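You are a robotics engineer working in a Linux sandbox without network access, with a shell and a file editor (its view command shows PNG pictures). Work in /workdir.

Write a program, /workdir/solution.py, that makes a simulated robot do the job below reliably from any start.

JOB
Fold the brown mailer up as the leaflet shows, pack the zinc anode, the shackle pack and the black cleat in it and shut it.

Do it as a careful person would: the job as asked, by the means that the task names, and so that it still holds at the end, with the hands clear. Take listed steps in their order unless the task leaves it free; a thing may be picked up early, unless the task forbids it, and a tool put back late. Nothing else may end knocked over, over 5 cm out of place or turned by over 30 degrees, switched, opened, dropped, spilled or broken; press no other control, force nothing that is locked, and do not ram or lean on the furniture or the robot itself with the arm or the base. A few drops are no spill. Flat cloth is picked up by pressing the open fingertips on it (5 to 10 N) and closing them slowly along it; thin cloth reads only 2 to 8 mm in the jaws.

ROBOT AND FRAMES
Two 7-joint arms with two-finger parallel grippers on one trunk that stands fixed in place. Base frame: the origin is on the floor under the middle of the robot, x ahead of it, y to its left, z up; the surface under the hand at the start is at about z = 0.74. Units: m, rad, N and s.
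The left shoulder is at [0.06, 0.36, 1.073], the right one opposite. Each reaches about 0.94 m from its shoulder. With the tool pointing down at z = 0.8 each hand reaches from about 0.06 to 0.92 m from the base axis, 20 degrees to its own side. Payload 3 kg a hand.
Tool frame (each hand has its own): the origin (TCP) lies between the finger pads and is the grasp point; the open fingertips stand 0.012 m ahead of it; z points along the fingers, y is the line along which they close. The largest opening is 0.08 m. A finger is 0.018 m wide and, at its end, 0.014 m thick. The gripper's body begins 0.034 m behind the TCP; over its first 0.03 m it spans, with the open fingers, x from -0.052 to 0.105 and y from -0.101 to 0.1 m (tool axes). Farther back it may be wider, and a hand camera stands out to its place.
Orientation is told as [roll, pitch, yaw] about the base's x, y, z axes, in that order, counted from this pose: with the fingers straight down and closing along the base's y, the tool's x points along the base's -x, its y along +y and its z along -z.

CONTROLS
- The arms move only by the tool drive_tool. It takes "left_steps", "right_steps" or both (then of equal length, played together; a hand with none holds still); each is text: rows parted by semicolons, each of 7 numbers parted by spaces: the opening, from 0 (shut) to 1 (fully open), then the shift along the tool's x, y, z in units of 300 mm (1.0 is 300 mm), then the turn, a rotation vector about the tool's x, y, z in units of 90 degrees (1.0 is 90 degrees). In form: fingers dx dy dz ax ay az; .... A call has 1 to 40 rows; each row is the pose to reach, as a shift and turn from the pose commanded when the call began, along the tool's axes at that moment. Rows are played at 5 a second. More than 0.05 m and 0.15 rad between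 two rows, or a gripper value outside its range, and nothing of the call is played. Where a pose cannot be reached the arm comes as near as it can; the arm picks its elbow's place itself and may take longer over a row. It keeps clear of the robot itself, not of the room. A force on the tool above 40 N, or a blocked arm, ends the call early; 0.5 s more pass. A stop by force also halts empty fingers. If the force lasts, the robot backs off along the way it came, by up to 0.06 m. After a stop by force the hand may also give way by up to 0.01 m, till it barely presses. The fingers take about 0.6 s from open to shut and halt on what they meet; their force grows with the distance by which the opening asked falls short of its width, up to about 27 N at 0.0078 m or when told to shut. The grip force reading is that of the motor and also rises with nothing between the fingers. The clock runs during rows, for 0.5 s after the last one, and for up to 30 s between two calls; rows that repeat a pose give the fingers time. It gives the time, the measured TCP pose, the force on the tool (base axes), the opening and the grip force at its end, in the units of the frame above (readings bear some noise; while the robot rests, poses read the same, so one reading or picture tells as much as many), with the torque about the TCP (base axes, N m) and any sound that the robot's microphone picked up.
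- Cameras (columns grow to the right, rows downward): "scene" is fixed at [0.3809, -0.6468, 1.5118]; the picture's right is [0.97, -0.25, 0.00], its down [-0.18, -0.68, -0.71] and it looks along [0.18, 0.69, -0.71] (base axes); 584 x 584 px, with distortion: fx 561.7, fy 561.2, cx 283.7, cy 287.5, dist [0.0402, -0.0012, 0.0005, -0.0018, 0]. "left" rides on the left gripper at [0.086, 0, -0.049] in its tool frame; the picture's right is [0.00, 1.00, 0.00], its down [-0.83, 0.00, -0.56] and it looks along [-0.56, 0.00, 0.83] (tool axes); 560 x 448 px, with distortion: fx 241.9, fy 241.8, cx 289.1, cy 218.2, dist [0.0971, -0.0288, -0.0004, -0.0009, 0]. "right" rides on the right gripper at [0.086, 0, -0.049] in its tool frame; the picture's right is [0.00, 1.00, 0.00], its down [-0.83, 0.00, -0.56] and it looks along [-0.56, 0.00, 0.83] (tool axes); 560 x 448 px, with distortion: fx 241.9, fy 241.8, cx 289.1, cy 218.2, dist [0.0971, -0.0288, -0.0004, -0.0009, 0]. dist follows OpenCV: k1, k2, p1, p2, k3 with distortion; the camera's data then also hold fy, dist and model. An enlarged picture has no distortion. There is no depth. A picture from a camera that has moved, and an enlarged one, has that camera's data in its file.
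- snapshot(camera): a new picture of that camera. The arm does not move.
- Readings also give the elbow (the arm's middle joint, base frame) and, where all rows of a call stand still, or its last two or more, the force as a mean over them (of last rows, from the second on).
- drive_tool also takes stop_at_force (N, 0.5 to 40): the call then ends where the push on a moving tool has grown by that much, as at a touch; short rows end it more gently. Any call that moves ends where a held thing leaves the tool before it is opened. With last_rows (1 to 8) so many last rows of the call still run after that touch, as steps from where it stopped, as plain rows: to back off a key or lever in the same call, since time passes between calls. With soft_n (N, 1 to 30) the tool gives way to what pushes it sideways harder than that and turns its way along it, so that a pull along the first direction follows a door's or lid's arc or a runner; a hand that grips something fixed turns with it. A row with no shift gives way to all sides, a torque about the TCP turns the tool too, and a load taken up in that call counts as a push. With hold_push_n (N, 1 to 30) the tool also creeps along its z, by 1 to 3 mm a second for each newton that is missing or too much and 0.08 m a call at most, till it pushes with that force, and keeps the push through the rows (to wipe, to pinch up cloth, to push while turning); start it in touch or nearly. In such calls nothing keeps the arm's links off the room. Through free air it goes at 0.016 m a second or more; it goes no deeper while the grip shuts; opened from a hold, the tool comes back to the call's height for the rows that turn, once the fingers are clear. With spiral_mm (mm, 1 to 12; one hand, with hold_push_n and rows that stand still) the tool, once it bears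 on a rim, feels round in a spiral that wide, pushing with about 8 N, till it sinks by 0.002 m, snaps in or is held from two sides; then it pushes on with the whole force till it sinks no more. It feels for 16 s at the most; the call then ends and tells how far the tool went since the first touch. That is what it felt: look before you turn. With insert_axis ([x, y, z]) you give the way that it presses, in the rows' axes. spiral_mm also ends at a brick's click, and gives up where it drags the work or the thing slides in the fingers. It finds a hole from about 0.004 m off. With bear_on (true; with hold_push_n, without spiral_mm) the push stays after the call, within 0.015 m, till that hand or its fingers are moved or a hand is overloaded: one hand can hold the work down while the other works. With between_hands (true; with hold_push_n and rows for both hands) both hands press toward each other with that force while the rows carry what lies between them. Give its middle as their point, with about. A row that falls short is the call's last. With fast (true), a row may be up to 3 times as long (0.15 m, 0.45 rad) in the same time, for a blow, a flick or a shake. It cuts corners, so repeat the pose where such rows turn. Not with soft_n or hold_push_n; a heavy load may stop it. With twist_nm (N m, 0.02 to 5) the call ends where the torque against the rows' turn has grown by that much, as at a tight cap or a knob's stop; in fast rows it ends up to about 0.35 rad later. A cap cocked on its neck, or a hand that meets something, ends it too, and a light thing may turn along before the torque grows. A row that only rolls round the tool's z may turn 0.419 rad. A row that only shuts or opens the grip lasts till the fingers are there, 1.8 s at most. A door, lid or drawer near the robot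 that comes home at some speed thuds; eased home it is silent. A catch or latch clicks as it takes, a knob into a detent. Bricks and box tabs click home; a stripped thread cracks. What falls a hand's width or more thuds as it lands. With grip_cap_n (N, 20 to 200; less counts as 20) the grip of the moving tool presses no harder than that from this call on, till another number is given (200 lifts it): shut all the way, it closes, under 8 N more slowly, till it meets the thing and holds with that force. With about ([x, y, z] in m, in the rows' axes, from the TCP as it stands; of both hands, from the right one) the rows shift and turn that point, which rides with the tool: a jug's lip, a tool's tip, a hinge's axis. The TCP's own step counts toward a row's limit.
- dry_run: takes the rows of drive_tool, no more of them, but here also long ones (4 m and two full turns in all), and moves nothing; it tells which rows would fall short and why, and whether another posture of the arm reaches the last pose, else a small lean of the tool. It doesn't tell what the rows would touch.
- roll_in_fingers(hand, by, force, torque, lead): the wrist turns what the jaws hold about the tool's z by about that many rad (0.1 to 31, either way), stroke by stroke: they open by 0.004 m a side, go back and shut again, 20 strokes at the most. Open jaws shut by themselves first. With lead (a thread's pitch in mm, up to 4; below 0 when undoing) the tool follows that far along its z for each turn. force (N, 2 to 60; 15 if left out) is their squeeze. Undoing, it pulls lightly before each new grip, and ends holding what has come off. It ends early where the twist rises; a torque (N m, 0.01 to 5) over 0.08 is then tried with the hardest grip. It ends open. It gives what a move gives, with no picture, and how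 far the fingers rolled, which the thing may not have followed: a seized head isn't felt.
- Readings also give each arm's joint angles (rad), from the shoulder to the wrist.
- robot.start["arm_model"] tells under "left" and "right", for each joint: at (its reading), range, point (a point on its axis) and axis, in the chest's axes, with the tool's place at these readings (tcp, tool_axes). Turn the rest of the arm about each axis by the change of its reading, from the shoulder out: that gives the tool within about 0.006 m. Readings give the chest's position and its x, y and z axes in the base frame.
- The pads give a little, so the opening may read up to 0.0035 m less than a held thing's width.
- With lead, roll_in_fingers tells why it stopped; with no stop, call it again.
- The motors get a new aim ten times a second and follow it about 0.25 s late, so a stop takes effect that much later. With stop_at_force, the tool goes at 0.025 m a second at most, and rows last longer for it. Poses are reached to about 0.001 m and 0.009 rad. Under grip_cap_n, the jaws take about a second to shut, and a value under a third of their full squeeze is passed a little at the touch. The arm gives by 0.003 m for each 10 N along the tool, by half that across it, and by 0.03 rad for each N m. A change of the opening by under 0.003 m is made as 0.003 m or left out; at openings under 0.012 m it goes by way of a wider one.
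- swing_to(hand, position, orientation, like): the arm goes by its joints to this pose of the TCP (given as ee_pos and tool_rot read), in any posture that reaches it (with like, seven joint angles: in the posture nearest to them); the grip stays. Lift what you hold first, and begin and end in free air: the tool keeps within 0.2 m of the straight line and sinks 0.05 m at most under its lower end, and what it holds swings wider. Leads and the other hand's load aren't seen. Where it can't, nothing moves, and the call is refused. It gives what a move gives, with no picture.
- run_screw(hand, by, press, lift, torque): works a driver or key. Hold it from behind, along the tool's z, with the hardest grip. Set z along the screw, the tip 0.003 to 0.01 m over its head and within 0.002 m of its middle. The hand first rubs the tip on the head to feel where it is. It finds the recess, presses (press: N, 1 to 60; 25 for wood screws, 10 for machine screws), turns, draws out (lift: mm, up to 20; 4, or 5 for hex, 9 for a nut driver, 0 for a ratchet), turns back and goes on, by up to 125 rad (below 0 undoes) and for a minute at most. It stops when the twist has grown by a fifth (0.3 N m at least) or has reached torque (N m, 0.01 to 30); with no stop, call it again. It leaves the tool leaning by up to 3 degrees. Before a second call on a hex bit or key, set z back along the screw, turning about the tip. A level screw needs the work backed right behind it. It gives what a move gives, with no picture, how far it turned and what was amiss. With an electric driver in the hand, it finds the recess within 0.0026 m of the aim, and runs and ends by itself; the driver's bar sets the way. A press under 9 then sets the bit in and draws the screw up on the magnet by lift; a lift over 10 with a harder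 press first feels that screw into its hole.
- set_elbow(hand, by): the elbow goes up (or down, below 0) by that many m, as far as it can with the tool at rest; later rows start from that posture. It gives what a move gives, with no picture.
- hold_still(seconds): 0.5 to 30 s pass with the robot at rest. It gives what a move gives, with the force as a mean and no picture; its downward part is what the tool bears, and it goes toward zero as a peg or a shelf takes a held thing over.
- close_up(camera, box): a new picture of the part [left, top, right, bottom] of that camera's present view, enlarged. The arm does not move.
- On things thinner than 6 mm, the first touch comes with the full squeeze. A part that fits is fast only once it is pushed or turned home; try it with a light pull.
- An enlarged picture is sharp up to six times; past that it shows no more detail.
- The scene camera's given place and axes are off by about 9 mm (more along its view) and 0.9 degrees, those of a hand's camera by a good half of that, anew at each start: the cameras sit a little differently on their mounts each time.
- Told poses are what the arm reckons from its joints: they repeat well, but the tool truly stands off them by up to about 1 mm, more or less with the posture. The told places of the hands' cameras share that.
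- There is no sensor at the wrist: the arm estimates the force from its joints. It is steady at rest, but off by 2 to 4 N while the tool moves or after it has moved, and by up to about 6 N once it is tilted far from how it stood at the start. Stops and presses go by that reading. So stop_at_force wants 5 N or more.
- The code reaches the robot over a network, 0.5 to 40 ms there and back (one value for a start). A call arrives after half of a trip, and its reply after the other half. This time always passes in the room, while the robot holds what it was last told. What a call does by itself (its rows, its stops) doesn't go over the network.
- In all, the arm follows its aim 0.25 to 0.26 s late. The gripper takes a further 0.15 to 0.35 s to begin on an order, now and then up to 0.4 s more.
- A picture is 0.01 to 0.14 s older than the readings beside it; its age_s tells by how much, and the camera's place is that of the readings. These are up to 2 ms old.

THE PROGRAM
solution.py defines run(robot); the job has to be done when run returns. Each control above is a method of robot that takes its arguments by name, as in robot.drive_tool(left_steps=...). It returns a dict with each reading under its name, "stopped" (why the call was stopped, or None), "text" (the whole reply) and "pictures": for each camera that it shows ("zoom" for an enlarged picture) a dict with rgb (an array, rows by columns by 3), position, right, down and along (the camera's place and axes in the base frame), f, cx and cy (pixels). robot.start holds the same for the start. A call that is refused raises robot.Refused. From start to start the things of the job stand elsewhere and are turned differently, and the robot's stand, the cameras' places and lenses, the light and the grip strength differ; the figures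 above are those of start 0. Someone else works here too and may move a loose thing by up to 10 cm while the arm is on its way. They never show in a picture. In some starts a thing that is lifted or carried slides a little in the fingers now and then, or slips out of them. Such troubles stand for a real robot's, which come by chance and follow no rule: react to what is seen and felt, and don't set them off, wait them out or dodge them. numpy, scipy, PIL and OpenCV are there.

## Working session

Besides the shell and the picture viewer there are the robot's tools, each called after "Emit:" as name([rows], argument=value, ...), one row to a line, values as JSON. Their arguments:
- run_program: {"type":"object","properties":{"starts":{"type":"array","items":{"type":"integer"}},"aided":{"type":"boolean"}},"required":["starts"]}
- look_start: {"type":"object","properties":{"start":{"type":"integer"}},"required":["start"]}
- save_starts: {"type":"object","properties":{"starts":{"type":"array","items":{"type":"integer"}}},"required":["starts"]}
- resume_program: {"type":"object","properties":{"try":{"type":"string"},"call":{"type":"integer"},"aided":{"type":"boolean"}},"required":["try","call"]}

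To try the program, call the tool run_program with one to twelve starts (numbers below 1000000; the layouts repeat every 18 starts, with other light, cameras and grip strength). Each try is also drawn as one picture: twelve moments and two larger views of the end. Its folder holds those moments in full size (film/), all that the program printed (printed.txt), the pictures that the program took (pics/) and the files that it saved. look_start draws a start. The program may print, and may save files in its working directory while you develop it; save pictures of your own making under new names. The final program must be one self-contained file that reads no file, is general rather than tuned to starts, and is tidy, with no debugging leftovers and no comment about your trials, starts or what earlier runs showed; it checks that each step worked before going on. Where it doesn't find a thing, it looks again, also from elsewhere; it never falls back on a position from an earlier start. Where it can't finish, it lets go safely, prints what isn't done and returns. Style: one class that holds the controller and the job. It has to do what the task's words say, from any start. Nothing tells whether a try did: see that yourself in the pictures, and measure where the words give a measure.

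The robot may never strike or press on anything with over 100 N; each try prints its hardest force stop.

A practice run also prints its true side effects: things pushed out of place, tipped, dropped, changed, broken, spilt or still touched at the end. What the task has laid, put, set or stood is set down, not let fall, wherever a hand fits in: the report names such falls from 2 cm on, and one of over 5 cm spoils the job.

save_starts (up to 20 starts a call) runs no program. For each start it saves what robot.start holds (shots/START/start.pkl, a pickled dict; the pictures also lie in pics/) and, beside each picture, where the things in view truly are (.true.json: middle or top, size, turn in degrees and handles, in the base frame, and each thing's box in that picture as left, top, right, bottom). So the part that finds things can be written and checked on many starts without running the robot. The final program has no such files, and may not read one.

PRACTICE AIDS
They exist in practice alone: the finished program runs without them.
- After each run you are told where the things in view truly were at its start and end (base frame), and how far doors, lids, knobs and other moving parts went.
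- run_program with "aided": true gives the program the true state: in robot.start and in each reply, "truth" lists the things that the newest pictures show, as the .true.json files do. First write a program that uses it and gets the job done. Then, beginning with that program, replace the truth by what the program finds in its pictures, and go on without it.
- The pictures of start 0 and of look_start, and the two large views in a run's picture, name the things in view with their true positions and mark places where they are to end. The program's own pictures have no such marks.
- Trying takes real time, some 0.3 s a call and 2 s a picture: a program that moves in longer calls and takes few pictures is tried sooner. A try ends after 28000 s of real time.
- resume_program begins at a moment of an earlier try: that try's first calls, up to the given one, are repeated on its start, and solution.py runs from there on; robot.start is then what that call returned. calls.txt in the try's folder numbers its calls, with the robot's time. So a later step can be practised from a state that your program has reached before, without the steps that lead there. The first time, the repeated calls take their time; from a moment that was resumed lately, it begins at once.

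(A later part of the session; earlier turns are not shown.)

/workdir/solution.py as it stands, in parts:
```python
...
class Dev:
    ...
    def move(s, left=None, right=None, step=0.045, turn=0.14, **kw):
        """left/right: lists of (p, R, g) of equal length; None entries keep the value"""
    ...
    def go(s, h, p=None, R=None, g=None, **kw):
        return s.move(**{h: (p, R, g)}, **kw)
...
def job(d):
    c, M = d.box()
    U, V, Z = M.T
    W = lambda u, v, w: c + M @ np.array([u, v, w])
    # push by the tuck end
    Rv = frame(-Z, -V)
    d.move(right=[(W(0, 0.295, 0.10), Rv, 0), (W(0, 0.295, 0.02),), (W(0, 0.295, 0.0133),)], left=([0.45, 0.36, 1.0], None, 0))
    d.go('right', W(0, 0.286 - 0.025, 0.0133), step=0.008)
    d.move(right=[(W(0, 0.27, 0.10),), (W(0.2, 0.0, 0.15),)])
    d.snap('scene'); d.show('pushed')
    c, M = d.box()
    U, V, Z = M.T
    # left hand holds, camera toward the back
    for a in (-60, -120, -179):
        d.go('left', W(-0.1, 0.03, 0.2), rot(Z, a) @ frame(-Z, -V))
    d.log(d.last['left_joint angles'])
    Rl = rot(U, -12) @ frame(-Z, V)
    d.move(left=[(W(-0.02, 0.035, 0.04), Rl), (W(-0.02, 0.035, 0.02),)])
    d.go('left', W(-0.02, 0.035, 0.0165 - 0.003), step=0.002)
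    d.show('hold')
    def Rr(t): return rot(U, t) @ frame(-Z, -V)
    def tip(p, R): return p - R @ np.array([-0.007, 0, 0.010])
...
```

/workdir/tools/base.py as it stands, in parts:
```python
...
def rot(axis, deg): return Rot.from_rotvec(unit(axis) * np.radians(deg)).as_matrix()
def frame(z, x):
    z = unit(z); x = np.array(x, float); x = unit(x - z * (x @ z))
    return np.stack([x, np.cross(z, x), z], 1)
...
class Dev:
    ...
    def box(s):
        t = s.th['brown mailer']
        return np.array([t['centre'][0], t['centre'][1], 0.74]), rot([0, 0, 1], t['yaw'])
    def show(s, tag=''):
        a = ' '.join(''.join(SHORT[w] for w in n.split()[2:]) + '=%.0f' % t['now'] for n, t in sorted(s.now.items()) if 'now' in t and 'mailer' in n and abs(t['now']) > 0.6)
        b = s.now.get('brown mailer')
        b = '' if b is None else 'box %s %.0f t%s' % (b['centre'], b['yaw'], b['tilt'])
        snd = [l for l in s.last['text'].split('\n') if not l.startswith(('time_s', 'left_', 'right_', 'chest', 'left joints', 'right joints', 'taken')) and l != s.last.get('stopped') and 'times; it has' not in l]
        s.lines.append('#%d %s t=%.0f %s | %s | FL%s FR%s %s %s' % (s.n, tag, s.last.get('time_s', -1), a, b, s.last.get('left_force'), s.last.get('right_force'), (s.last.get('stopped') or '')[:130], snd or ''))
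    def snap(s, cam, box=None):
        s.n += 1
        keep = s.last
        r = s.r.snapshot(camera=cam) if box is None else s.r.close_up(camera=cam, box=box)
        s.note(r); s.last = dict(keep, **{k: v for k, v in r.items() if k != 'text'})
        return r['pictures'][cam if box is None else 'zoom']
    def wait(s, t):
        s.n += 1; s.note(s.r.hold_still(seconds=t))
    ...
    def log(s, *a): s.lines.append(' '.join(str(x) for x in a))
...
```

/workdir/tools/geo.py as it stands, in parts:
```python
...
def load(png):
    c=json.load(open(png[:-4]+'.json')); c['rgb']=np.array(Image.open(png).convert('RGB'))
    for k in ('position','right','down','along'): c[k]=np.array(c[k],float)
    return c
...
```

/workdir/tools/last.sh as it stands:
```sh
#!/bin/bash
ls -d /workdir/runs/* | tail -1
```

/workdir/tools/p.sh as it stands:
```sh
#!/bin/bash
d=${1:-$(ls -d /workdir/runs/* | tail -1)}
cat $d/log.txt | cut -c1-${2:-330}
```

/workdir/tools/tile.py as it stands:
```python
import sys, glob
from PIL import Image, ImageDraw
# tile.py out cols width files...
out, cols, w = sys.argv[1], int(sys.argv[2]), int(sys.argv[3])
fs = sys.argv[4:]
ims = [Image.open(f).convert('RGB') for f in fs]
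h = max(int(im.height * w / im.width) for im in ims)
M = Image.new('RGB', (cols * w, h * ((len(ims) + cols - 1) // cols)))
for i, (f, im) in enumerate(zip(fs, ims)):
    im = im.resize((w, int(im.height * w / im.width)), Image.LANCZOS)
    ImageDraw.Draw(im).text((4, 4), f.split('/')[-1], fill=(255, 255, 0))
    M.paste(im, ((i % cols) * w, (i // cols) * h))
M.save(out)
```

Emit:
run_program(starts=[7], aided=true)

```text
start 7: the program ran to its end; ended at 3 s after 4 calls; force stops 0; side effects: none; picture: runs/021_start7/film.png
truly, at the start (base frame, m): brown mailer middle [0.474, 0.091, 0.741], turned -88.0 degrees; zinc anode middle [0.644, 0.358, 0.748], turned 114.0 degrees; brown mailer inside top [0.478, 0.091, 0.743], turned -88.0 degrees; shackle pack middle [0.714, -0.195, 0.748], turned 116.0 degrees; black cleat middle [0.738, 0.454, 0.748], turned 46.0 degrees; brown mailer right inner wall middle [0.48, -0.103, 0.741], turned to 0.0 degrees (shut 90.0, open 0.0); brown mailer right wall top middle [0.479, -0.069, 0.741], turned to 0.0 degrees (shut 90.0, open 0.0); brown mailer right outer wall middle [0.478, -0.034, 0.741], turned to -0.0 degrees (shut 90.0, open 0.0); brown mailer left inner wall middle [0.467, 0.285, 0.741], turned to 0.0 degrees (shut 90.0, open 0.0); brown mailer right back ear middle [0.561, -0.02, 0.741], turned to 0.0 degrees (shut 90.0, open 0.0); brown mailer left wall top middle [0.468, 0.251, 0.741], turned to 0.0 degrees (shut 90.0, open 0.0); brown mailer left front ear middle [0.386, 0.202, 0.741], turned to -0.0 degrees (shut 90.0, open 0.0); brown mailer left outer wall middle [0.469, 0.216, 0.741], turned to -0.0 degrees (shut 90.0, open 0.0); brown mailer right front ear middle [0.393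, -0.026, 0.741], turned to -0.0 degrees (shut 90.0, open 0.0); brown mailer right lid wing middle [0.647, -0.008, 0.741], turned to 0.0 degrees (shut 90.0, open 0.0); brown mailer back wall middle [0.559, 0.094, 0.741], turned to -0.0 degrees (shut 90.0, open 0.0)
truly, at the end (base frame, m): brown mailer middle [0.474, 0.091, 0.741], turned -88.0 degrees; zinc anode middle [0.644, 0.358, 0.748], turned 114.0 degrees; brown mailer inside top [0.478, 0.091, 0.743], turned -88.0 degrees; shackle pack middle [0.714, -0.195, 0.748], turned 116.0 degrees; black cleat middle [0.738, 0.454, 0.748], turned 46.0 degrees; brown mailer tuck flap middle [0.723, 0.099, 0.741], turned to -0.0 degrees (shut 90.0, open 0.0); brown mailer lid middle [0.643, 0.097, 0.741], turned to -0.0 degrees (shut 90.0, open 0.0); brown mailer right lid wing middle [0.647, -0.008, 0.741], turned to 0.0 degrees (shut 90.0, open 0.0); brown mailer left lid wing middle [0.64, 0.202, 0.741], turned to 0.0 degrees (shut 90.0, open 0.0); brown mailer back wall middle [0.559, 0.094, 0.741], turned to -0.0 degrees (shut 90.0, open 0.0); mailer leaflet middle [0.942, 0.187, 0.873], turned -94.0 degrees; brown mailer right back ear middle [0.561, -0.02, 0.741], turned to 0.0 degrees (shut 90.0, open 0.0); brown mailer left back ear middle [0.554, 0.208, 0.741], turned to 0.0 degrees (shut 90.0, open 0.0); brown mailer left inner wall middle [0.467, 0.285, 0.741], turned to 0.0 degrees (shut 90.0, open 0.0); brown mailer left wall top middle [0.468, 0.251, 0.741], turned to 0.0 degrees (shut 90.0, open 0.0); brown mailer left outer wall middle [0.469, 0.216, 0.741], turned to -0.0 degrees (shut 90.0, open 0.0)
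truly, parts that move: brown mailer right inner wall turns from 90 (shut) to 0 (open) degrees: 0 at the start, 0 to 0 on the way, 0 at the end; brown mailer right wall top turns from 90 (shut) to 0 (open) degrees: 0 at the start, 0 to 0 on the way, 0 at the end; brown mailer right outer wall turns from 90 (shut) to 0 (open) degrees: -0 at the start, -0 to -0 on the way, -0 at the end; brown mailer left inner wall turns from 90 (shut) to 0 (open) degrees: 0 at the start, 0 to 0 on the way, 0 at the end; brown mailer right back ear turns from 90 (shut) to 0 (open) degrees: 0 at the start, 0 to 0 on the way, 0 at the end; brown mailer left wall top turns from 90 (shut) to 0 (open) degrees: 0 at the start, 0 to 0 on the way, 0 at the end; brown mailer left front ear turns from 90 (shut) to 0 (open) degrees: -0 at the start, -0 to -0 on the way, -0 at the end; brown mailer left outer wall turns from 90 (shut) to 0 (open) degrees: -0 at the start, -0 to -0 on the way, -0 at the end
```

```bash
cd /workdir; bash tools/p.sh; ls $(bash tools/last.sh) $(bash tools/last.sh)/pics
```

```text
SHORT right 0.1127330516331069
#1 SHORT t=2  | box [0.474, 0.091, 0.741] -88 t0 | FL[-2.1, -0.5, -0.3] FR[0.6, -0.3, -0.6]  ['right hand out of reach, approached as far as the arm can: row 8 (row 8: the arm is stretched; short by 0.044 m and 0.0 rad)']
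/workdir/runs/021_start7:
calls.txt
film
film.png
log.txt
pics
printed.txt
solution.py

/workdir/runs/021_start7/pics:
000_left.json
000_left.png
000_right.json
000_right.png
000_scene.json
000_scene.png
002_scene.json
002_scene.png
003_left.json
003_left.png
004_right.json
004_right.png
```

```bash
cd /workdir; python3 - <<'EOF'
s=open('solution.py').read()
s=s.replace("""    d.move(right=[(W(0, 0.295, 0.10), Rv, 0), (W(0, 0.295, 0.02),), (W(0, 0.295, 0.0133),)], left=([0.45, 0.36, 1.0], None, 0))
    d.go('right', W(0, 0.286 - 0.025, 0.0133), step=0.008)
    d.move(right=[(W(0, 0.27, 0.10),), (W(0.2, 0.0, 0.15),)])
""","""    d.move(left=[(W(0, 0.295, 0.10), Rv, 0), (W(0, 0.295, 0.02),), (W(0, 0.295, 0.0133),)], right=([0.45, -0.2, 1.0], None, 0))
    d.go('left', W(0, 0.286 - 0.025, 0.0133), step=0.008)
    d.move(left=[(W(0, 0.27, 0.10),), (W(-0.1, 0.0, 0.2),)])
""").replace("for a in (-60, -120, -179)","for a in (60, 120, 179)")
open('solution.py','w').write(s)
EOF
cat > tools/kin.py <<'EOF'
import numpy as np, pickle
from scipy.spatial.transform import Rotation as Rot
S = pickle.load(open('/workdir/shots/7/start.pkl', 'rb'))
def rodr(a, t):
    K = np.array([[0, -a[2], a[1]], [a[2], 0, -a[0]], [-a[1], a[0], 0]])
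    return np.eye(3) + np.sin(t) * K + (1 - np.cos(t)) * K @ K
class Arm:
    def __init__(s, h):
        m = S['arm_model'][h]
        s.at = np.array(m['at']); s.rng = np.array(m['range'])
        s.pt = np.array(m['point']) + [0, 0, 1.073]; s.ax = np.array(m['axis']); s.ax /= np.linalg.norm(s.ax, axis=1)[:, None]
        s.tcp = np.array(m['tcp']) + [0, 0, 1.073]; s.Rt = np.array(m['tool_axes']).T
    def fk(s, q):
        R = np.eye(3); t = np.zeros(3); P = []; A = []
        for i in range(7):
            P.append(R @ s.pt[i] + t); A.append(R @ s.ax[i])
            Ri = rodr(s.ax[i], q[i] - s.at[i]); t = t + R @ (s.pt[i] - Ri @ s.pt[i]); R = R @ Ri
        return R @ s.tcp + t, R @ s.Rt, np.array(P), np.array(A)
    def ik(s, p, R, q, n=60, pull=None):
        q = np.array(q, float)
        for _ in range(n):
            x, Rx, P, A = s.fk(q)
            e = np.r_[p - x, 0.3 * Rot.from_matrix(R @ Rx.T).as_rotvec()]
            if np.linalg.norm(e) < 2e-4: break
            J = np.r_[np.cross(A, x - P).T, 0.3 * A.T]
            free = np.ones(7, bool)
            for _ in range(3):
                Jf = J * free
                dq = Jf.T @ np.linalg.solve(Jf @ Jf.T + 2e-4 * np.eye(6), e)
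                hit = ((q + dq < s.rng[:, 0]) | (q + dq > s.rng[:, 1])) & free
                if not hit.any(): break
                free &= ~hit
            q = np.clip(q + dq * min(1, 0.3 / (np.abs(dq).max() + 1e-9)), *s.rng.T)
        return q, np.linalg.norm(e)
ARM = {h: Arm(h) for h in ('left', 'right')}
if __name__ == '__main__':
    R0 = np.diag([-1.0, 1, -1])
    for h in ARM:
        a = ARM[h]
        for yaw in range(-180, 181, 45):
            q = a.at
            for k in np.linspace(0, 1, 8):
                q, e = a.ik(np.array([0.47, 0.05, 0.76]), rodr([0, 0, 1], np.radians(yaw * k)) @ R0, q)
            print(h, yaw, q.round(2), '%.4f' % e)
        for r in (0.7, 0.75, 0.78, 0.8, 0.82):
            print(r, a.ik(a.pt[0] * [1, 1, 0] + [r, 0, 0.76], R0, a.at, 200)[1])
EOF
python3 tools/kin.py
```

```text
left -180 [-0.2   0.74  0.75  2.23 -1.01  0.57 -1.81] 0.0000
left -135 [-0.08  0.67  0.63  2.24 -0.88  0.5  -1.1 ] 0.0000
left -90 [ 0.06  0.61  0.5   2.26 -0.72  0.43 -0.41] 0.0000
left -45 [ 0.22  0.57  0.36  2.28 -0.54  0.38  0.25] 0.0000
left 0 [ 0.38  0.54  0.22  2.3  -0.34  0.34  0.89] 0.0000
left 45 [ 0.55  0.52  0.08  2.31 -0.12  0.32  1.52] 0.0002
left 90 [ 0.91  0.54 -0.22  2.3   0.34  0.34  1.98] 0.0001
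left 135 [ 1.86  1.08 -1.12  2.2   1.44  0.94  2.07] 0.0414
left 180 [ 1.71  1.05 -1.04  2.39  1.98  0.99  2.05] 0.1617
0.7 8.227617750534173e-05
0.75 0.00014067965446785982
0.78 1.306992236080509e-05
0.8 0.0003479803630454222
0.82 0.022130473602581205
right -180 [ 1.82  1.13 -1.14  2.2   1.46  1.03  2.06] 0.2715
right -135 [ 1.8   1.1  -1.04  2.07  1.51  0.9   2.07] 0.0603
right -90 [ 1.18  0.68 -0.37  2.05  0.49  0.5   2.02] 0.0000
right -45 [ 0.82  0.63 -0.04  2.07  0.05  0.44  1.54] 0.0002
right 0 [ 0.66  0.64  0.11  2.07 -0.16  0.45  0.89] 0.0000
right 45 [ 0.5   0.66  0.26  2.06 -0.35  0.47  0.24] 0.0002
right 90 [ 0.35  0.69  0.4   2.04 -0.54  0.51 -0.42] 0.0000
right 135 [ 0.21  0.74  0.54  2.02 -0.71  0.57 -1.1 ] 0.0000
right 180 [ 0.09  0.81  0.67  2.01 -0.86  0.63 -1.8 ] 0.0000
0.7 2.3587610436194112e-05
0.75 1.2017811935146124e-05
0.78 3.2247692240633594e-05
0.8 0.0003724590289951141
0.82 0.018452407992610265
```

```bash
cd /workdir; sed -i 's/for a in (60, 120, 179)/for a in (-60, -120, -179)/' solution.py
```

```text
(no output)
```

Emit:
run_program(starts=[7], aided=true)

```text
start 7: the program ran to its end; ended at 88 s after 49 calls; force stops 0; side effects: parcel is still touched; picture: runs/022_start7/film.png
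truly, at the start (base frame, m): brown mailer middle [0.474, 0.091, 0.741], turned -88.0 degrees; zinc anode middle [0.644, 0.358, 0.748], turned 114.0 degrees; brown mailer inside top [0.478, 0.091, 0.743], turned -88.0 degrees; shackle pack middle [0.714, -0.195, 0.748], turned 116.0 degrees; black cleat middle [0.738, 0.454, 0.748], turned 46.0 degrees; brown mailer right inner wall middle [0.48, -0.103, 0.741], turned to 0.0 degrees (shut 90.0, open 0.0); brown mailer right wall top middle [0.479, -0.069, 0.741], turned to 0.0 degrees (shut 90.0, open 0.0); brown mailer right outer wall middle [0.478, -0.034, 0.741], turned to -0.0 degrees (shut 90.0, open 0.0); brown mailer left inner wall middle [0.467, 0.285, 0.741], turned to 0.0 degrees (shut 90.0, open 0.0); brown mailer right back ear middle [0.561, -0.02, 0.741], turned to 0.0 degrees (shut 90.0, open 0.0); brown mailer left wall top middle [0.468, 0.251, 0.741], turned to 0.0 degrees (shut 90.0, open 0.0); brown mailer left front ear middle [0.386, 0.202, 0.741], turned to -0.0 degrees (shut 90.0, open 0.0); brown mailer left outer wall middle [0.469, 0.216, 0.741], turned to -0.0 degrees (shut 90.0, open 0.0); brown mailer right front ear middle [0.393, -0.026, 0.741], turned to -0.0 degrees (shut 90.0, open 0.0); brown mailer right lid wing middle [0.647, -0.008, 0.741], turned to 0.0 degrees (shut 90.0, open 0.0); brown mailer back wall middle [0.559, 0.094, 0.741], turned to -0.0 degrees (shut 90.0, open 0.0)
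truly, at the end (base frame, m): brown mailer middle [0.452, 0.089, 0.741], turned -86.0 degrees; zinc anode middle [0.644, 0.358, 0.748], turned 114.0 degrees; brown mailer inside top [0.456, 0.089, 0.743], turned -86.0 degrees; shackle pack middle [0.714, -0.195, 0.748], turned 116.0 degrees; black cleat middle [0.738, 0.454, 0.748], turned 46.0 degrees; brown mailer back wall middle [0.537, 0.094, 0.742], turned to 0.0 degrees (shut 90.0, open 0.0); brown mailer front wall middle [0.383, 0.085, 0.769], turned to 62.1 degrees (shut 90.0, open 0.0); brown mailer left back ear middle [0.529, 0.208, 0.742], turned to 0.0 degrees (shut 90.0, open 0.0); brown mailer left outer wall middle [0.444, 0.214, 0.742], turned to 0.7 degrees (shut 90.0, open 0.0); brown mailer right front ear middle [0.391, -0.029, 0.768], turned to 0.0 degrees (shut 90.0, open 0.0); brown mailer left front ear middle [0.377, 0.198, 0.768], turned to 0.0 degrees (shut 90.0, open 0.0); brown mailer lid middle [0.621, 0.099, 0.742], turned to 0.0 degrees (shut 90.0, open 0.0); brown mailer right back ear middle [0.543, -0.019, 0.742], turned to 0.0 degrees (shut 90.0, open 0.0); brown mailer left wall top middle [0.442, 0.248, 0.742], turned to -0.0 degrees (shut 90.0, open 0.0); brown mailer right outer wall middle [0.459, -0.036, 0.742], turned to 0.6 degrees (shut 90.0, open 0.0); brown mailer left lid wing middle [0.614, 0.204, 0.742], turned to 0.0 degrees (shut 90.0, open 0.0)
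truly, parts that move: brown mailer right inner wall turns from 90 (shut) to 0 (open) degrees: 0 at the start, 0 to 0 on the way, 0 at the end; brown mailer right wall top turns from 90 (shut) to 0 (open) degrees: 0 at the start, 0 to 0 on the way, -0 at the end; brown mailer right outer wall turns from 90 (shut) to 0 (open) degrees: -0 at the start, -0 to 1.3 on the way, 0.6 at the end; brown mailer left inner wall turns from 90 (shut) to 0 (open) degrees: 0 at the start, 0 to 0 on the way, 0 at the end; brown mailer right back ear turns from 90 (shut) to 0 (open) degrees: 0 at the start, 0 to 0 on the way, 0 at the end; brown mailer left wall top turns from 90 (shut) to 0 (open) degrees: 0 at the start, 0 to 0 on the way, -0 at the end; brown mailer left front ear turns from 90 (shut) to 0 (open) degrees: -0 at the start, -0 to -0 on the way, 0 at the end; brown mailer left outer wall turns from 90 (shut) to 0 (open) degrees: -0 at the start, -0 to 1.3 on the way, 0.7 at the end
```

```bash
cd /workdir; bash tools/p.sh; cp $(bash tools/last.sh)/film.png view/a.png
```

```text
#4 pushed t=8  | box [0.447, 0.09, 0.742] -88 t0 | FL[0.4, -0.2, -0.6] FR[0.6, 0.3, -1.1]  
[0.319, -0.087, 0.07, 2.552, 0.005, 0.677, -2.707]
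#9 hold t=18  | box [0.447, 0.09, 0.741] -88 t0 | FL[-1.8, -1.1, 9.6] FR[-0.1, 0.2, -1.0]  
#12 fold 25 t=25 Bw=8 Fw=7 Low=1 Row=1 | box [0.451, 0.09, 0.749] -88 t8 | FL[3.0, -4.1, 11.1] FR[-1.5, -1.2, -3.6]  
#13 fold 30 t=27 Bw=9 Fw=8 Low=1 Row=1 | box [0.451, 0.09, 0.75] -88 t9 | FL[3.2, -4.0, 11.9] FR[-3.9, -2.2, -2.4]  
#14 top t=27 Bw=9 Fw=8 Low=1 Row=1 | box [0.451, 0.09, 0.75] -88 t9 | FL[3.2, -4.0, 11.9] FR[-3.9, -2.2, -2.4]  
#15 back t=29 Fw=2 Low=1 Row=1 | box [0.45, 0.09, 0.741] -88 t0 | FL[3.8, -4.9, 7.2] FR[-2.3, -0.8, 0.4]  
#16 wait t=33 Fw=2 Low=1 Row=1 | box [0.45, 0.09, 0.741] -88 t0 | FL[3.8, -4.9, 7.1] FR[-2.4, -0.7, 0.4]  
#17 away t=34 Fw=1 Low=1 Row=1 | box [0.45, 0.09, 0.741] -88 t0 | FL[4.0, -4.5, 7.1] FR[1.7, 0.1, 0.3]  
#19 fold 32 t=37 Bw=9 Fw=9 Low=1 Row=1 | box [0.451, 0.09, 0.75] -88 t9 | FL[2.8, -2.8, 12.6] FR[-3.0, 1.1, -4.9]  
#20 fold 60 t=39 Bw=5 Fw=39 Low=1 Row=1 | box [0.453, 0.091, 0.746] -88 t5 | FL[6.0, 0.9, 10.3] FR[-7.5, -1.2, -1.5]  
#21 top t=39 Bw=5 Fw=40 Low=1 Row=1 | box [0.453, 0.091, 0.746] -88 t5 | FL[6.0, 0.9, 10.3] FR[-7.5, -1.2, -1.5]  
#22 back t=41 Fw=16 Low=1 Row=1 | box [0.451, 0.09, 0.741] -88 t0 | FL[3.3, -1.0, 9.1] FR[0.9, 1.7, -0.7]  
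#23 wait t=45 Fw=16 Low=1 Row=1 | box [0.451, 0.09, 0.741] -88 t0 | FL[3.1, -0.8, 9.4] FR[0.9, 1.8, -0.7]  
#24 away t=46 Fw=16 Low=1 Row=1 | box [0.451, 0.09, 0.741] -88 t0 | FL[2.2, -1.4, 9.7] FR[1.5, 1.3, -1.0]  
#26 fold 46 t=50 Bw=4 Fw=33 Low=1 Row=1 | box [0.451, 0.09, 0.745] -87 t4 | FL[1.8, -0.8, 12.0] FR[-3.1, 1.2, -4.4]  
#27 fold 76 t=52 Bw=8 Fw=48 Low=1 Row=1 | box [0.454, 0.089, 0.749] -87 t8 | FL[3.8, -1.2, 11.8] FR[-5.4, 0.6, -2.4]  
#28 fold 90 t=54 Bw=9 Fw=67 Low=1 Row=1 | box [0.454, 0.089, 0.75] -87 t9 | FL[4.2, -1.6, 11.8] FR[-6.4, 0.9, -2.5]  
#29 top t=54 Bw=9 Fw=67 Low=1 Row=1 | box [0.454, 0.089, 0.75] -87 t9 | FL[4.2, -1.6, 11.8] FR[-6.4, 0.9, -2.5]  
#30 back t=56 Fw=31 Low=1 Row=1 | box [0.452, 0.089, 0.741] -87 t0 | FL[1.5, -1.2, 7.4] FR[0.5, 0.7, 0.1]  
#31 wait t=59 Fw=31 Low=1 Row=1 | box [0.451, 0.089, 0.741] -87 t0 | FL[1.2, -1.1, 7.4] FR[0.5, 0.7, 0.1]  
#32 away t=60 Fw=31 Low=1 Row=1 | box [0.451, 0.089, 0.741] -87 t0 | FL[1.6, -1.0, 7.0] FR[1.7, 1.3, -3.2]  
#34 fold 61 t=64 Bw=1 Fw=53 Low=1 | box [0.451, 0.089, 0.743] -87 t1 | FL[0.9, -1.1, 8.3] FR[-2.7, 0.5, -3.6]  
#35 fold 91 t=66 Bw=1 Fw=84 Low=1 | box [0.452, 0.089, 0.742] -87 t1 | FL[1.9, -1.3, 8.3] FR[-3.9, 0.3, -2.0]  
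#36 fold 110 t=68 Bw=1 Fw=104 Low=1 | box [0.452, 0.089, 0.742] -86 t1 | FL[2.3, -1.6, 7.8] FR[-4.2, 2.8, -1.1]  
#37 top t=68 Bw=1 Fw=104 Low=1 | box [0.452, 0.089, 0.742] -86 t1 | FL[2.3, -1.6, 7.8] FR[-4.2, 2.8, -1.1]  
#38 back t=70 Fw=51 Low=1 | box [0.452, 0.089, 0.741] -87 t0 | FL[2.1, -0.9, 6.7] FR[2.0, 0.5, -1.0]  
#39 wait t=73 Fw=51 Low=1 | box [0.452, 0.089, 0.741] -87 t0 | FL[1.8, -0.9, 7.1] FR[2.0, 0.5, -1.0]  
#40 away t=74 Fw=51 Low=1 | box [0.452, 0.089, 0.741] -87 t0 | FL[2.3, -0.7, 6.1] FR[1.5, 1.9, -1.7]  
#42 fold 81 t=78 Fw=76 Low=1 | box [0.452, 0.089, 0.741] -87 t0 | FL[1.7, -0.6, 6.9] FR[-1.5, -0.3, -2.0]  
#43 fold 111 t=80 Fw=106 Low=1 | box [0.452, 0.089, 0.741] -86 t0 | FL[1.2, -0.8, 7.9] FR[-3.4, 1.1, 0.4]  
#44 fold 125 t=82 Fw=121 Low=1 | box [0.452, 0.089, 0.741] -86 t0 | FL[1.5, -0.9, 7.4] FR[-1.6, 3.7, 2.0]  
#45 top t=82 Fw=121 Low=1 | box [0.452, 0.089, 0.741] -86 t0 | FL[1.5, -0.9, 7.4] FR[-1.6, 3.7, 2.0]  
#46 back t=84 Fw=62 Low=1 | box [0.452, 0.089, 0.741] -86 t0 | FL[1.8, -0.9, 6.5] FR[1.8, 1.3, -0.3]  
#47 wait t=87 Fw=62 Low=1 | box [0.452, 0.089, 0.741] -86 t0 | FL[1.3, -0.8, 7.4] FR[1.7, 1.4, -0.3]  
#48 away t=88 Fw=62 Low=1 | box [0.452, 0.089, 0.741] -86 t0 | FL[1.4, -0.6, 7.2] FR[1.0, 1.0, -3.0]  
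```

View /workdir/view/a.png

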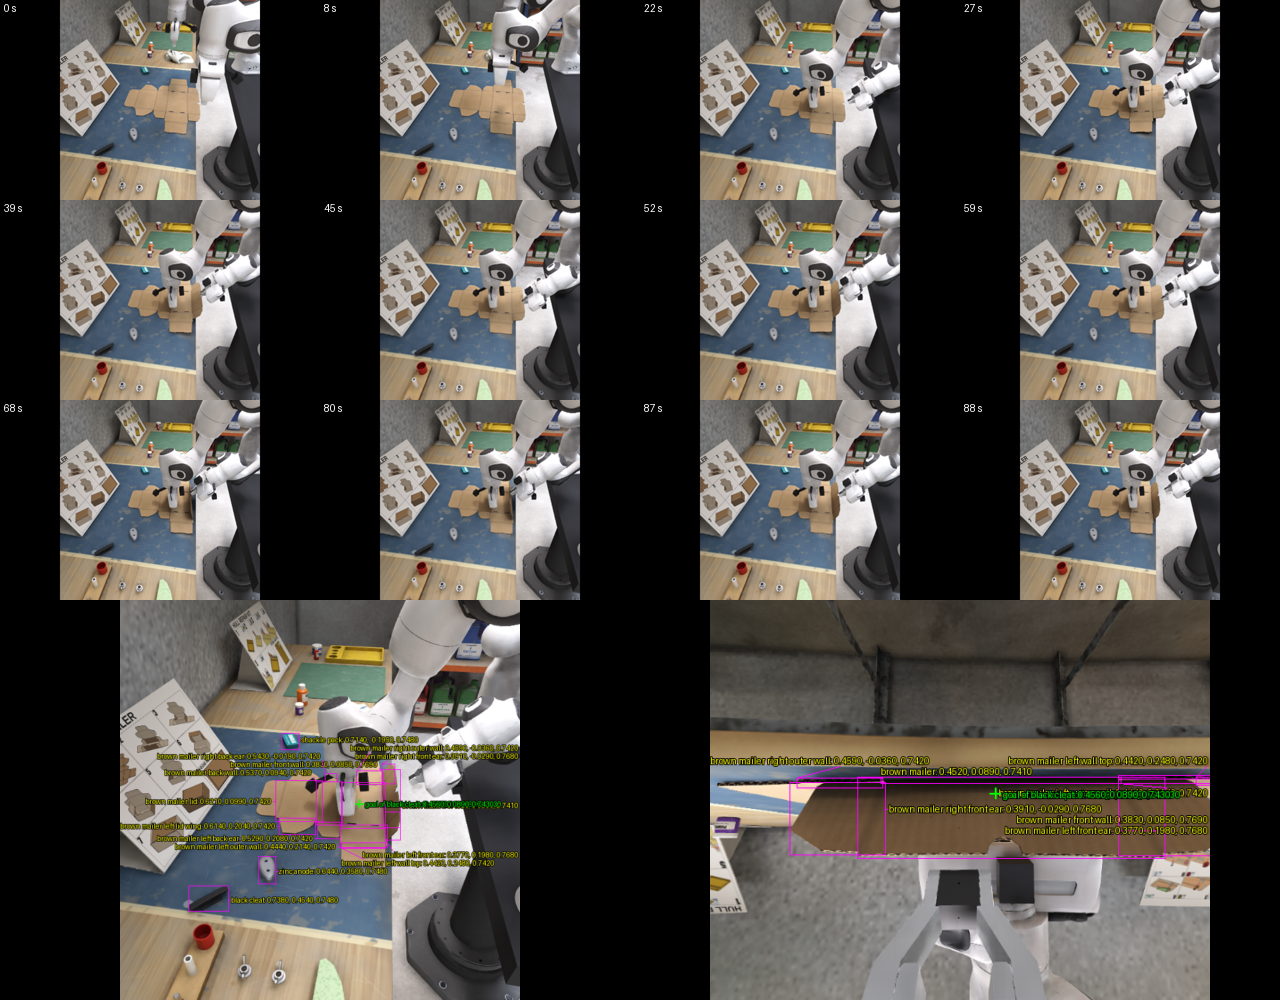

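```bash
cd /workdir; cat tools/base.py > solution.py; cat >> solution.py <<'EOF'
def job(d):
    c, M = d.box()
    U, V, Z = M.T
    W = lambda u, v, w: c + M @ np.array([u, v, w])
    Rl = rot(U, -12) @ frame(-Z, V)
    d.move(left=[(W(-0.02, 0.035, 0.04), Rl), (W(-0.02, 0.10, 0.04), Rl), (W(-0.02, 0.10, 0.02),)])
    d.go('left', W(-0.02, 0.10, 0.0165 - 0.003), step=0.002)
    def Rr(t): return rot(U, t) @ frame(-Z, -V)
    def pose(a, r=0.05, off=0.003):
        t = np.interp(a, [90, 150], [45, 15]); R = Rr(t)
        x = np.interp(a, [90, 150], [-0.007, 0.0])
        a = np.radians(a)
        p = W(0.03, -0.054 - r * np.cos(a) - off * np.sin(a), r * np.sin(a) - off * np.cos(a) + 0.0015)
        return p - R @ np.array([x, 0, 0.012]), R
    d.move(right=[pose(50, 0.09), pose(50)], step=0.01)
    lo = 50
    for top, hold in ((125, 20), (145, 0), (160, 0), (172, 0), (178, 0)):
        d.move(right=[pose(a) for a in np.arange(lo, top + 1, 5)] + [pose(top)], step=0.01)
        d.show('top %d' % top)
        if hold: d.wait(hold); d.show('held')
        d.move(right=[pose(a) for a in np.arange(top, lo - 1, -8)], step=0.01)
        d.show('back')
    d.wait(25); d.show('later')
    d.snap('scene')
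EOF
```

```text
(no output)
```

Emit:
resume_program(try="022_start7", call=49, aided=true)

```text
start 7: the program ran to its end; ended at 132 s after 12 calls; force stops 0; side effects: parcel front is still touched; parcel back is still touched; picture: runs/023_start7/film.png
truly, at the start (base frame, m): brown mailer middle [0.474, 0.091, 0.741], turned -88.0 degrees; zinc anode middle [0.644, 0.358, 0.748], turned 114.0 degrees; brown mailer inside top [0.478, 0.091, 0.743], turned -88.0 degrees; shackle pack middle [0.714, -0.195, 0.748], turned 116.0 degrees; black cleat middle [0.738, 0.454, 0.748], turned 46.0 degrees; brown mailer right inner wall middle [0.48, -0.103, 0.741], turned to 0.0 degrees (shut 90.0, open 0.0); brown mailer right wall top middle [0.479, -0.069, 0.741], turned to 0.0 degrees (shut 90.0, open 0.0); brown mailer right outer wall middle [0.478, -0.034, 0.741], turned to -0.0 degrees (shut 90.0, open 0.0); brown mailer left inner wall middle [0.467, 0.285, 0.741], turned to 0.0 degrees (shut 90.0, open 0.0); brown mailer right back ear middle [0.561, -0.02, 0.741], turned to 0.0 degrees (shut 90.0, open 0.0); brown mailer left wall top middle [0.468, 0.251, 0.741], turned to 0.0 degrees (shut 90.0, open 0.0); brown mailer left front ear middle [0.386, 0.202, 0.741], turned to -0.0 degrees (shut 90.0, open 0.0); brown mailer left outer wall middle [0.469, 0.216, 0.741], turned to -0.0 degrees (shut 90.0, open 0.0); brown mailer right front ear middle [0.393, -0.026, 0.741], turned to -0.0 degrees (shut 90.0, open 0.0); brown mailer right lid wing middle [0.647, -0.008, 0.741], turned to 0.0 degrees (shut 90.0, open 0.0); brown mailer back wall middle [0.559, 0.094, 0.741], turned to -0.0 degrees (shut 90.0, open 0.0)
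truly, at the end (base frame, m): brown mailer middle [0.457, 0.087, 0.742], turned -85.0 degrees; zinc anode middle [0.644, 0.358, 0.748], turned 114.0 degrees; brown mailer inside top [0.461, 0.087, 0.744], turned -85.0 degrees; shackle pack middle [0.714, -0.195, 0.748], turned 116.0 degrees; black cleat middle [0.738, 0.454, 0.748], turned 46.0 degrees; brown mailer back wall middle [0.543, 0.094, 0.741], turned to 0.7 degrees (shut 90.0, open 0.0); brown mailer front wall middle [0.428, 0.084, 0.762], turned to 140.8 degrees (shut 90.0, open 0.0); brown mailer lid middle [0.626, 0.102, 0.742], turned to 0.1 degrees (shut 90.0, open 0.0); brown mailer right front ear middle [0.435, -0.029, 0.764], turned to -6.6 degrees (shut 90.0, open 0.0); brown mailer left back ear middle [0.531, 0.208, 0.742], turned to 0.1 degrees (shut 90.0, open 0.0); brown mailer right outer wall middle [0.468, -0.038, 0.742], turned to 0.0 degrees (shut 90.0, open 0.0); brown mailer left lid wing middle [0.617, 0.207, 0.742], turned to 0.1 degrees (shut 90.0, open 0.0); brown mailer right back ear middle [0.551, -0.019, 0.742], turned to 0.1 degrees (shut 90.0, open 0.0); brown mailer right wall top middle [0.471, -0.072, 0.742], turned to -0.0 degrees (shut 90.0, open 0.0); brown mailer left front ear middle [0.415, 0.197, 0.764], turned to -6.6 degrees (shut 90.0, open 0.0); brown mailer left outer wall middle [0.446, 0.211, 0.742], turned to 0.0 degrees (shut 90.0, open 0.0)
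truly, parts that move: brown mailer right inner wall turns from 90 (shut) to 0 (open) degrees: 0 at the start, 0 to 0 on the way, 0 at the end; brown mailer right wall top turns from 90 (shut) to 0 (open) degrees: 0 at the start, 0 to 0 on the way, -0 at the end; brown mailer right outer wall turns from 90 (shut) to 0 (open) degrees: -0 at the start, -0 to 1.3 on the way, 0 at the end; brown mailer left inner wall turns from 90 (shut) to 0 (open) degrees: 0 at the start, 0 to 0 on the way, 0 at the end; brown mailer right back ear turns from 90 (shut) to 0 (open) degrees: 0 at the start, 0 to 0.1 on the way, 0.1 at the end; brown mailer left wall top turns from 90 (shut) to 0 (open) degrees: 0 at the start, 0 to 0 on the way, -0 at the end; brown mailer left front ear turns from 90 (shut) to 0 (open) degrees: -0 at the start, -6.6 to -0 on the way, -6.6 at the end; brown mailer left outer wall turns from 90 (shut) to 0 (open) degrees: -0 at the start, -0 to 1.3 on the way, 0 at the end
```

```bash
cd /workdir; bash tools/p.sh
```

```text
#4 top 125 t=96 Bw=3 Fw=124 | box [0.453, 0.088, 0.744] -86 t3 | FL[-3.3, -0.1, 15.5] FR[-1.8, -1.0, -0.5]  
#5 held t=117 Bw=3 Fw=124 | box [0.454, 0.088, 0.744] -86 t3 | FL[-2.7, -0.2, 15.1] FR[-1.5, -0.9, -0.6]  
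#6 back t=119 Fw=73 | box [0.454, 0.088, 0.742] -86 t0 | FL[-2.6, -0.2, 15.2] FR[1.9, 1.2, 0.0]  
#7 top 145 t=124 Bw=2 Fw=140 LFe=-6 RFe=-6 | box [0.457, 0.087, 0.744] -85 t2 | FL[5.5, -0.2, 12.4] FR[-10.6, -3.7, 3.8]  
#8 back t=127 Fw=78 LFe=-1 RFe=-1 | box [0.457, 0.087, 0.742] -85 t0 | FL[4.6, 0.7, 13.7] FR[2.1, 2.0, -1.5]  
SHORT right 0.01588683798158578
#9 SHORT t=132 Fw=140 LFe=-6 RFe=-6 | box [0.457, 0.087, 0.742] -85 t1 | FL[6.1, 1.3, 12.8] FR[-12.0, -5.3, 4.5]  ['right hand out of reach, approached as far as the arm can: row 21 (row 21: the arm would meet the other arm; short by 0.003 m and 0.035 rad)']
```

```bash
cd /workdir; r=$(bash tools/last.sh); ls $r/pics | tail -6; python3 tools/tile.py view/a.png 3 560 $(ls $r/pics/*.png | tail -3)
```

```text
077_scene.json
077_scene.png
078_left.json
078_left.png
079_right.json
079_right.png
```

View /workdir/view/a.png

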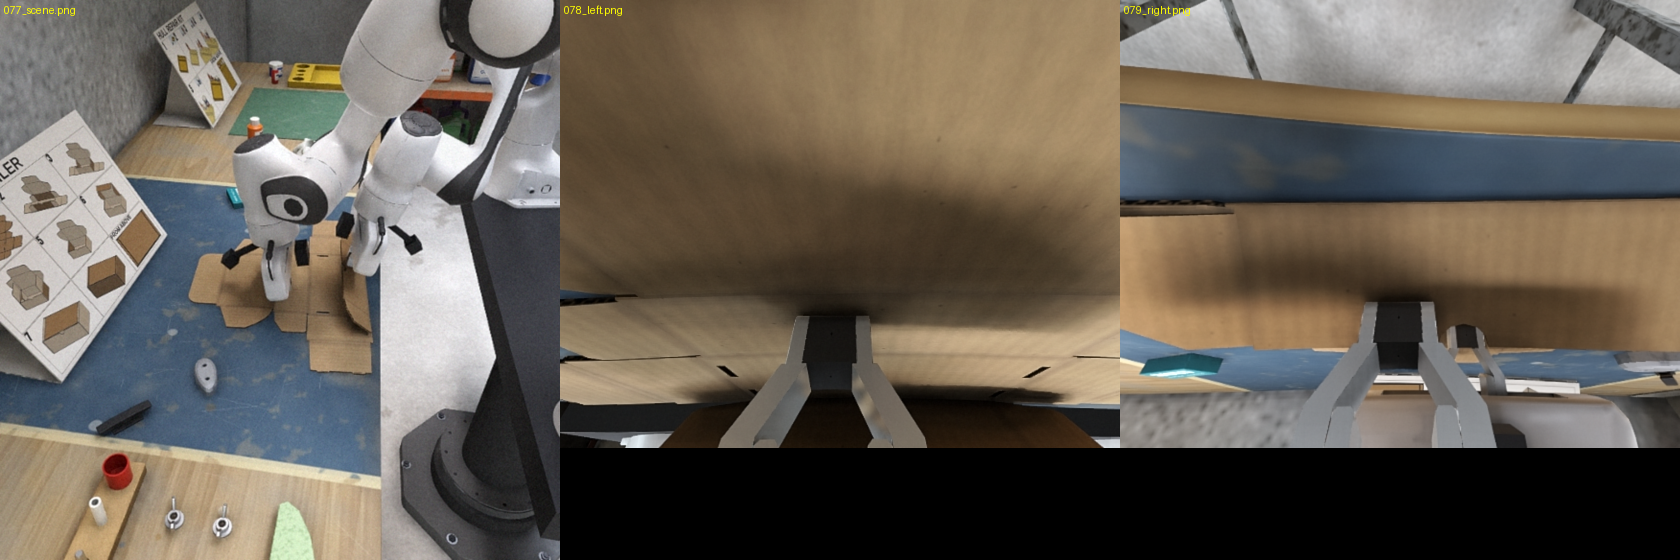

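```bash
cd /workdir; cat tools/base.py > solution.py; cat >> solution.py <<'EOF'
def job(d):
    c, M = d.box()
    U, V, Z = M.T
    W = lambda u, v, w: c + M @ np.array([u, v, w])
    Rl = rot(U, 15) @ frame(-Z, V)
    Rl = rot(U, -15) @ frame(-Z, V)
    def Rr(t): return rot(U, t) @ frame(-Z, -V)
    d.log('tool z', Rl[:, 2], Rr(45)[:, 2])
    d.move(left=[(W(-0.02, 0.035, 0.04), Rl), (W(-0.02, 0.10, 0.04), Rl), (W(-0.02, 0.10, 0.02),)])
    d.go('left', W(-0.02, 0.10, 0.0165 - 0.002), step=0.002)
    def pose(a, r=0.05, off=0.003):
        t = np.interp(a, [90, 150], [45, 25]); R = Rr(t)
        x = np.interp(a, [90, 150], [-0.007, 0.0])
        a = np.radians(a)
        p = W(0.03, -0.054 - r * np.cos(a) - off * np.sin(a), r * np.sin(a) - off * np.cos(a) + 0.0015)
        return p - R @ np.array([x, 0, 0.012]), R
    d.move(right=[pose(50, 0.09), pose(50)], step=0.01)
    lo = 50
    for top, hold in ((135, 0), (135, 0), (135, 3), (135, 6), (135, 15), (135, 30), (135, 30), (140, 10)):
        d.move(right=[pose(a) for a in np.arange(lo, top + 1, 10)] + [pose(top)], step=0.012)
        if hold: d.wait(hold)
        d.show('held %d %d' % (top, hold))
        d.move(right=[pose(a) for a in np.arange(top, lo - 1, -12)], step=0.02)
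        d.show('back')
    d.wait(30); d.show('later')
    d.wait(30); d.show('later')
    d.snap('scene')
EOF
```

```text
(no output)
```

Emit:
resume_program(try="022_start7", call=49, aided=true)

```text
start 7: the program ran to its end; ended at 288 s after 28 calls; force stops 0; side effects: parcel back is still touched; picture: runs/024_start7/film.png
truly, at the start (base frame, m): brown mailer middle [0.474, 0.091, 0.741], turned -88.0 degrees; zinc anode middle [0.644, 0.358, 0.748], turned 114.0 degrees; brown mailer inside top [0.478, 0.091, 0.743], turned -88.0 degrees; shackle pack middle [0.714, -0.195, 0.748], turned 116.0 degrees; black cleat middle [0.738, 0.454, 0.748], turned 46.0 degrees; brown mailer right inner wall middle [0.48, -0.103, 0.741], turned to 0.0 degrees (shut 90.0, open 0.0); brown mailer right wall top middle [0.479, -0.069, 0.741], turned to 0.0 degrees (shut 90.0, open 0.0); brown mailer right outer wall middle [0.478, -0.034, 0.741], turned to -0.0 degrees (shut 90.0, open 0.0); brown mailer left inner wall middle [0.467, 0.285, 0.741], turned to 0.0 degrees (shut 90.0, open 0.0); brown mailer right back ear middle [0.561, -0.02, 0.741], turned to 0.0 degrees (shut 90.0, open 0.0); brown mailer left wall top middle [0.468, 0.251, 0.741], turned to 0.0 degrees (shut 90.0, open 0.0); brown mailer left front ear middle [0.386, 0.202, 0.741], turned to -0.0 degrees (shut 90.0, open 0.0); brown mailer left outer wall middle [0.469, 0.216, 0.741], turned to -0.0 degrees (shut 90.0, open 0.0); brown mailer right front ear middle [0.393, -0.026, 0.741], turned to -0.0 degrees (shut 90.0, open 0.0); brown mailer right lid wing middle [0.647, -0.008, 0.741], turned to 0.0 degrees (shut 90.0, open 0.0); brown mailer back wall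 middle [0.559, 0.094, 0.741], turned to -0.0 degrees (shut 90.0, open 0.0)
truly, at the end (base frame, m): brown mailer middle [0.455, 0.087, 0.742], turned -86.0 degrees; zinc anode middle [0.644, 0.358, 0.748], turned 114.0 degrees; brown mailer inside top [0.459, 0.087, 0.743], turned -86.0 degrees; shackle pack middle [0.714, -0.195, 0.748], turned 116.0 degrees; black cleat middle [0.738, 0.454, 0.748], turned 46.0 degrees; brown mailer back wall middle [0.54, 0.093, 0.741], turned to 0.1 degrees (shut 90.0, open 0.0); brown mailer front wall middle [0.397, 0.082, 0.773], turned to 81.8 degrees (shut 90.0, open 0.0); brown mailer lid middle [0.624, 0.099, 0.742], turned to 0.1 degrees (shut 90.0, open 0.0); brown mailer left back ear middle [0.53, 0.206, 0.742], turned to 0.2 degrees (shut 90.0, open 0.0); brown mailer right front ear middle [0.405, -0.031, 0.772], turned to -1.0 degrees (shut 90.0, open 0.0); brown mailer left lid wing middle [0.616, 0.204, 0.742], turned to 0.1 degrees (shut 90.0, open 0.0); brown mailer right back ear middle [0.547, -0.021, 0.742], turned to 0.1 degrees (shut 90.0, open 0.0); brown mailer left outer wall middle [0.446, 0.211, 0.742], turned to 0.1 degrees (shut 90.0, open 0.0); brown mailer right lid wing middle [0.632, -0.006, 0.742], turned to 0.1 degrees (shut 90.0, open 0.0); brown mailer right outer wall middle [0.464, -0.038, 0.742], turned to 0.0 degrees (shut 90.0, open 0.0); brown mailer left front ear middle [0.388, 0.196, 0.772], turned to -1.0 degrees (shut 90.0, open 0.0)
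truly, parts that move: brown mailer right inner wall turns from 90 (shut) to 0 (open) degrees: 0 at the start, 0 to 0 on the way, 0 at the end; brown mailer right wall top turns from 90 (shut) to 0 (open) degrees: 0 at the start, 0 to 0 on the way, -0 at the end; brown mailer right outer wall turns from 90 (shut) to 0 (open) degrees: -0 at the start, -0 to 0.6 on the way, 0 at the end; brown mailer left inner wall turns from 90 (shut) to 0 (open) degrees: 0 at the start, 0 to 0 on the way, 0 at the end; brown mailer right back ear turns from 90 (shut) to 0 (open) degrees: 0 at the start, 0 to 0.1 on the way, 0.1 at the end; brown mailer left wall top turns from 90 (shut) to 0 (open) degrees: 0 at the start, 0 to 0 on the way, -0 at the end; brown mailer left front ear turns from 90 (shut) to 0 (open) degrees: -0 at the start, -4 to -0 on the way, -1 at the end; brown mailer left outer wall turns from 90 (shut) to 0 (open) degrees: -0 at the start, -0 to 0.7 on the way, 0.1 at the end
```

```bash
cd /workdir; bash tools/p.sh
```

```text
tool z [-0.2582 -0.0181 -0.9659] [ 0.7054  0.0493 -0.7071]
#4 held 135 0 t=95 Bw=4 Fw=135 LFe=-1 RFe=-1 | box [0.454, 0.088, 0.746] -86 t5 | FL[-0.5, -0.7, 13.7] FR[-4.2, 0.5, -1.0]  
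#5 back t=97 Fw=68 LFe=-1 RFe=-1 | box [0.454, 0.088, 0.742] -86 t0 | FL[-0.6, -0.6, 13.9] FR[0.4, 0.5, -0.2]  
#6 held 135 0 t=100 Bw=4 Fw=134 LFe=-1 RFe=-1 | box [0.454, 0.088, 0.746] -86 t4 | FL[-0.9, -0.6, 14.9] FR[-4.6, -0.4, -1.1]  
#7 back t=102 Fw=72 LFe=-1 RFe=-1 | box [0.454, 0.088, 0.742] -86 t0 | FL[0.0, -0.8, 13.8] FR[1.6, 0.9, -1.3]  
#9 held 135 3 t=108 Bw=4 Fw=135 LFe=-1 RFe=-1 | box [0.454, 0.087, 0.746] -86 t4 | FL[-0.1, -0.7, 13.8] FR[-2.8, -0.8, -0.5]  
#10 back t=110 Fw=78 LFe=-1 RFe=-1 | box [0.454, 0.087, 0.742] -86 t0 | FL[0.5, -1.0, 12.7] FR[1.4, 1.4, -0.2]  
#12 held 135 6 t=119 Bw=3 Fw=134 LFe=-1 RFe=-1 | box [0.454, 0.087, 0.744] -86 t3 | FL[0.2, -0.8, 13.8] FR[-1.9, 0.4, -0.8]  
#13 back t=121 Fw=79 LFe=-1 RFe=-1 | box [0.454, 0.087, 0.742] -86 t0 | FL[0.6, -1.1, 13.3] FR[2.0, 2.2, -1.0]  
#15 held 135 15 t=139 Bw=4 Fw=134 LFe=-1 RFe=-1 | box [0.454, 0.087, 0.745] -86 t4 | FL[0.5, -1.1, 13.6] FR[-2.6, 0.6, 0.0]  
#16 back t=141 Fw=80 LFe=-1 RFe=-1 | box [0.454, 0.087, 0.742] -86 t0 | FL[0.9, -1.2, 12.9] FR[2.0, 0.9, -0.7]  
#18 held 135 30 t=174 Bw=3 Fw=134 LFe=-1 RFe=-1 | box [0.454, 0.087, 0.745] -86 t3 | FL[1.1, -1.3, 13.3] FR[-1.8, -0.5, -1.1]  
#19 back t=176 Fw=80 LFe=-1 RFe=-1 | box [0.454, 0.087, 0.742] -86 t0 | FL[1.1, -1.6, 13.3] FR[1.7, 1.9, -0.8]  
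#21 held 135 30 t=210 Bw=3 Fw=134 LFe=-1 RFe=-1 | box [0.455, 0.087, 0.745] -86 t3 | FL[1.4, -1.5, 13.2] FR[-1.8, -0.3, -0.3]  
#22 back t=212 Fw=80 LFe=-1 RFe=-1 | box [0.455, 0.087, 0.742] -86 t0 | FL[1.7, -1.7, 12.5] FR[1.8, 1.7, -1.5]  
#24 held 140 10 t=225 Bw=4 Fw=138 LFe=-4 RFe=-4 | box [0.455, 0.087, 0.745] -86 t4 | FL[2.1, -1.7, 12.7] FR[-5.4, -1.3, 0.6]  
#25 back t=227 Fw=82 LFe=-1 RFe=-1 | box [0.455, 0.087, 0.742] -86 t0 | FL[2.2, -1.9, 12.4] FR[1.2, 1.4, -0.8]  
#26 later t=258 Fw=82 LFe=-1 RFe=-1 | box [0.455, 0.087, 0.742] -86 t0 | FL[1.2, -1.8, 13.2] FR[1.2, 1.6, -0.7]  
#27 later t=288 Fw=82 LFe=-1 RFe=-1 | box [0.455, 0.087, 0.742] -86 t0 | FL[1.1, -1.9, 13.3] FR[1.3, 1.7, -0.8]  
```

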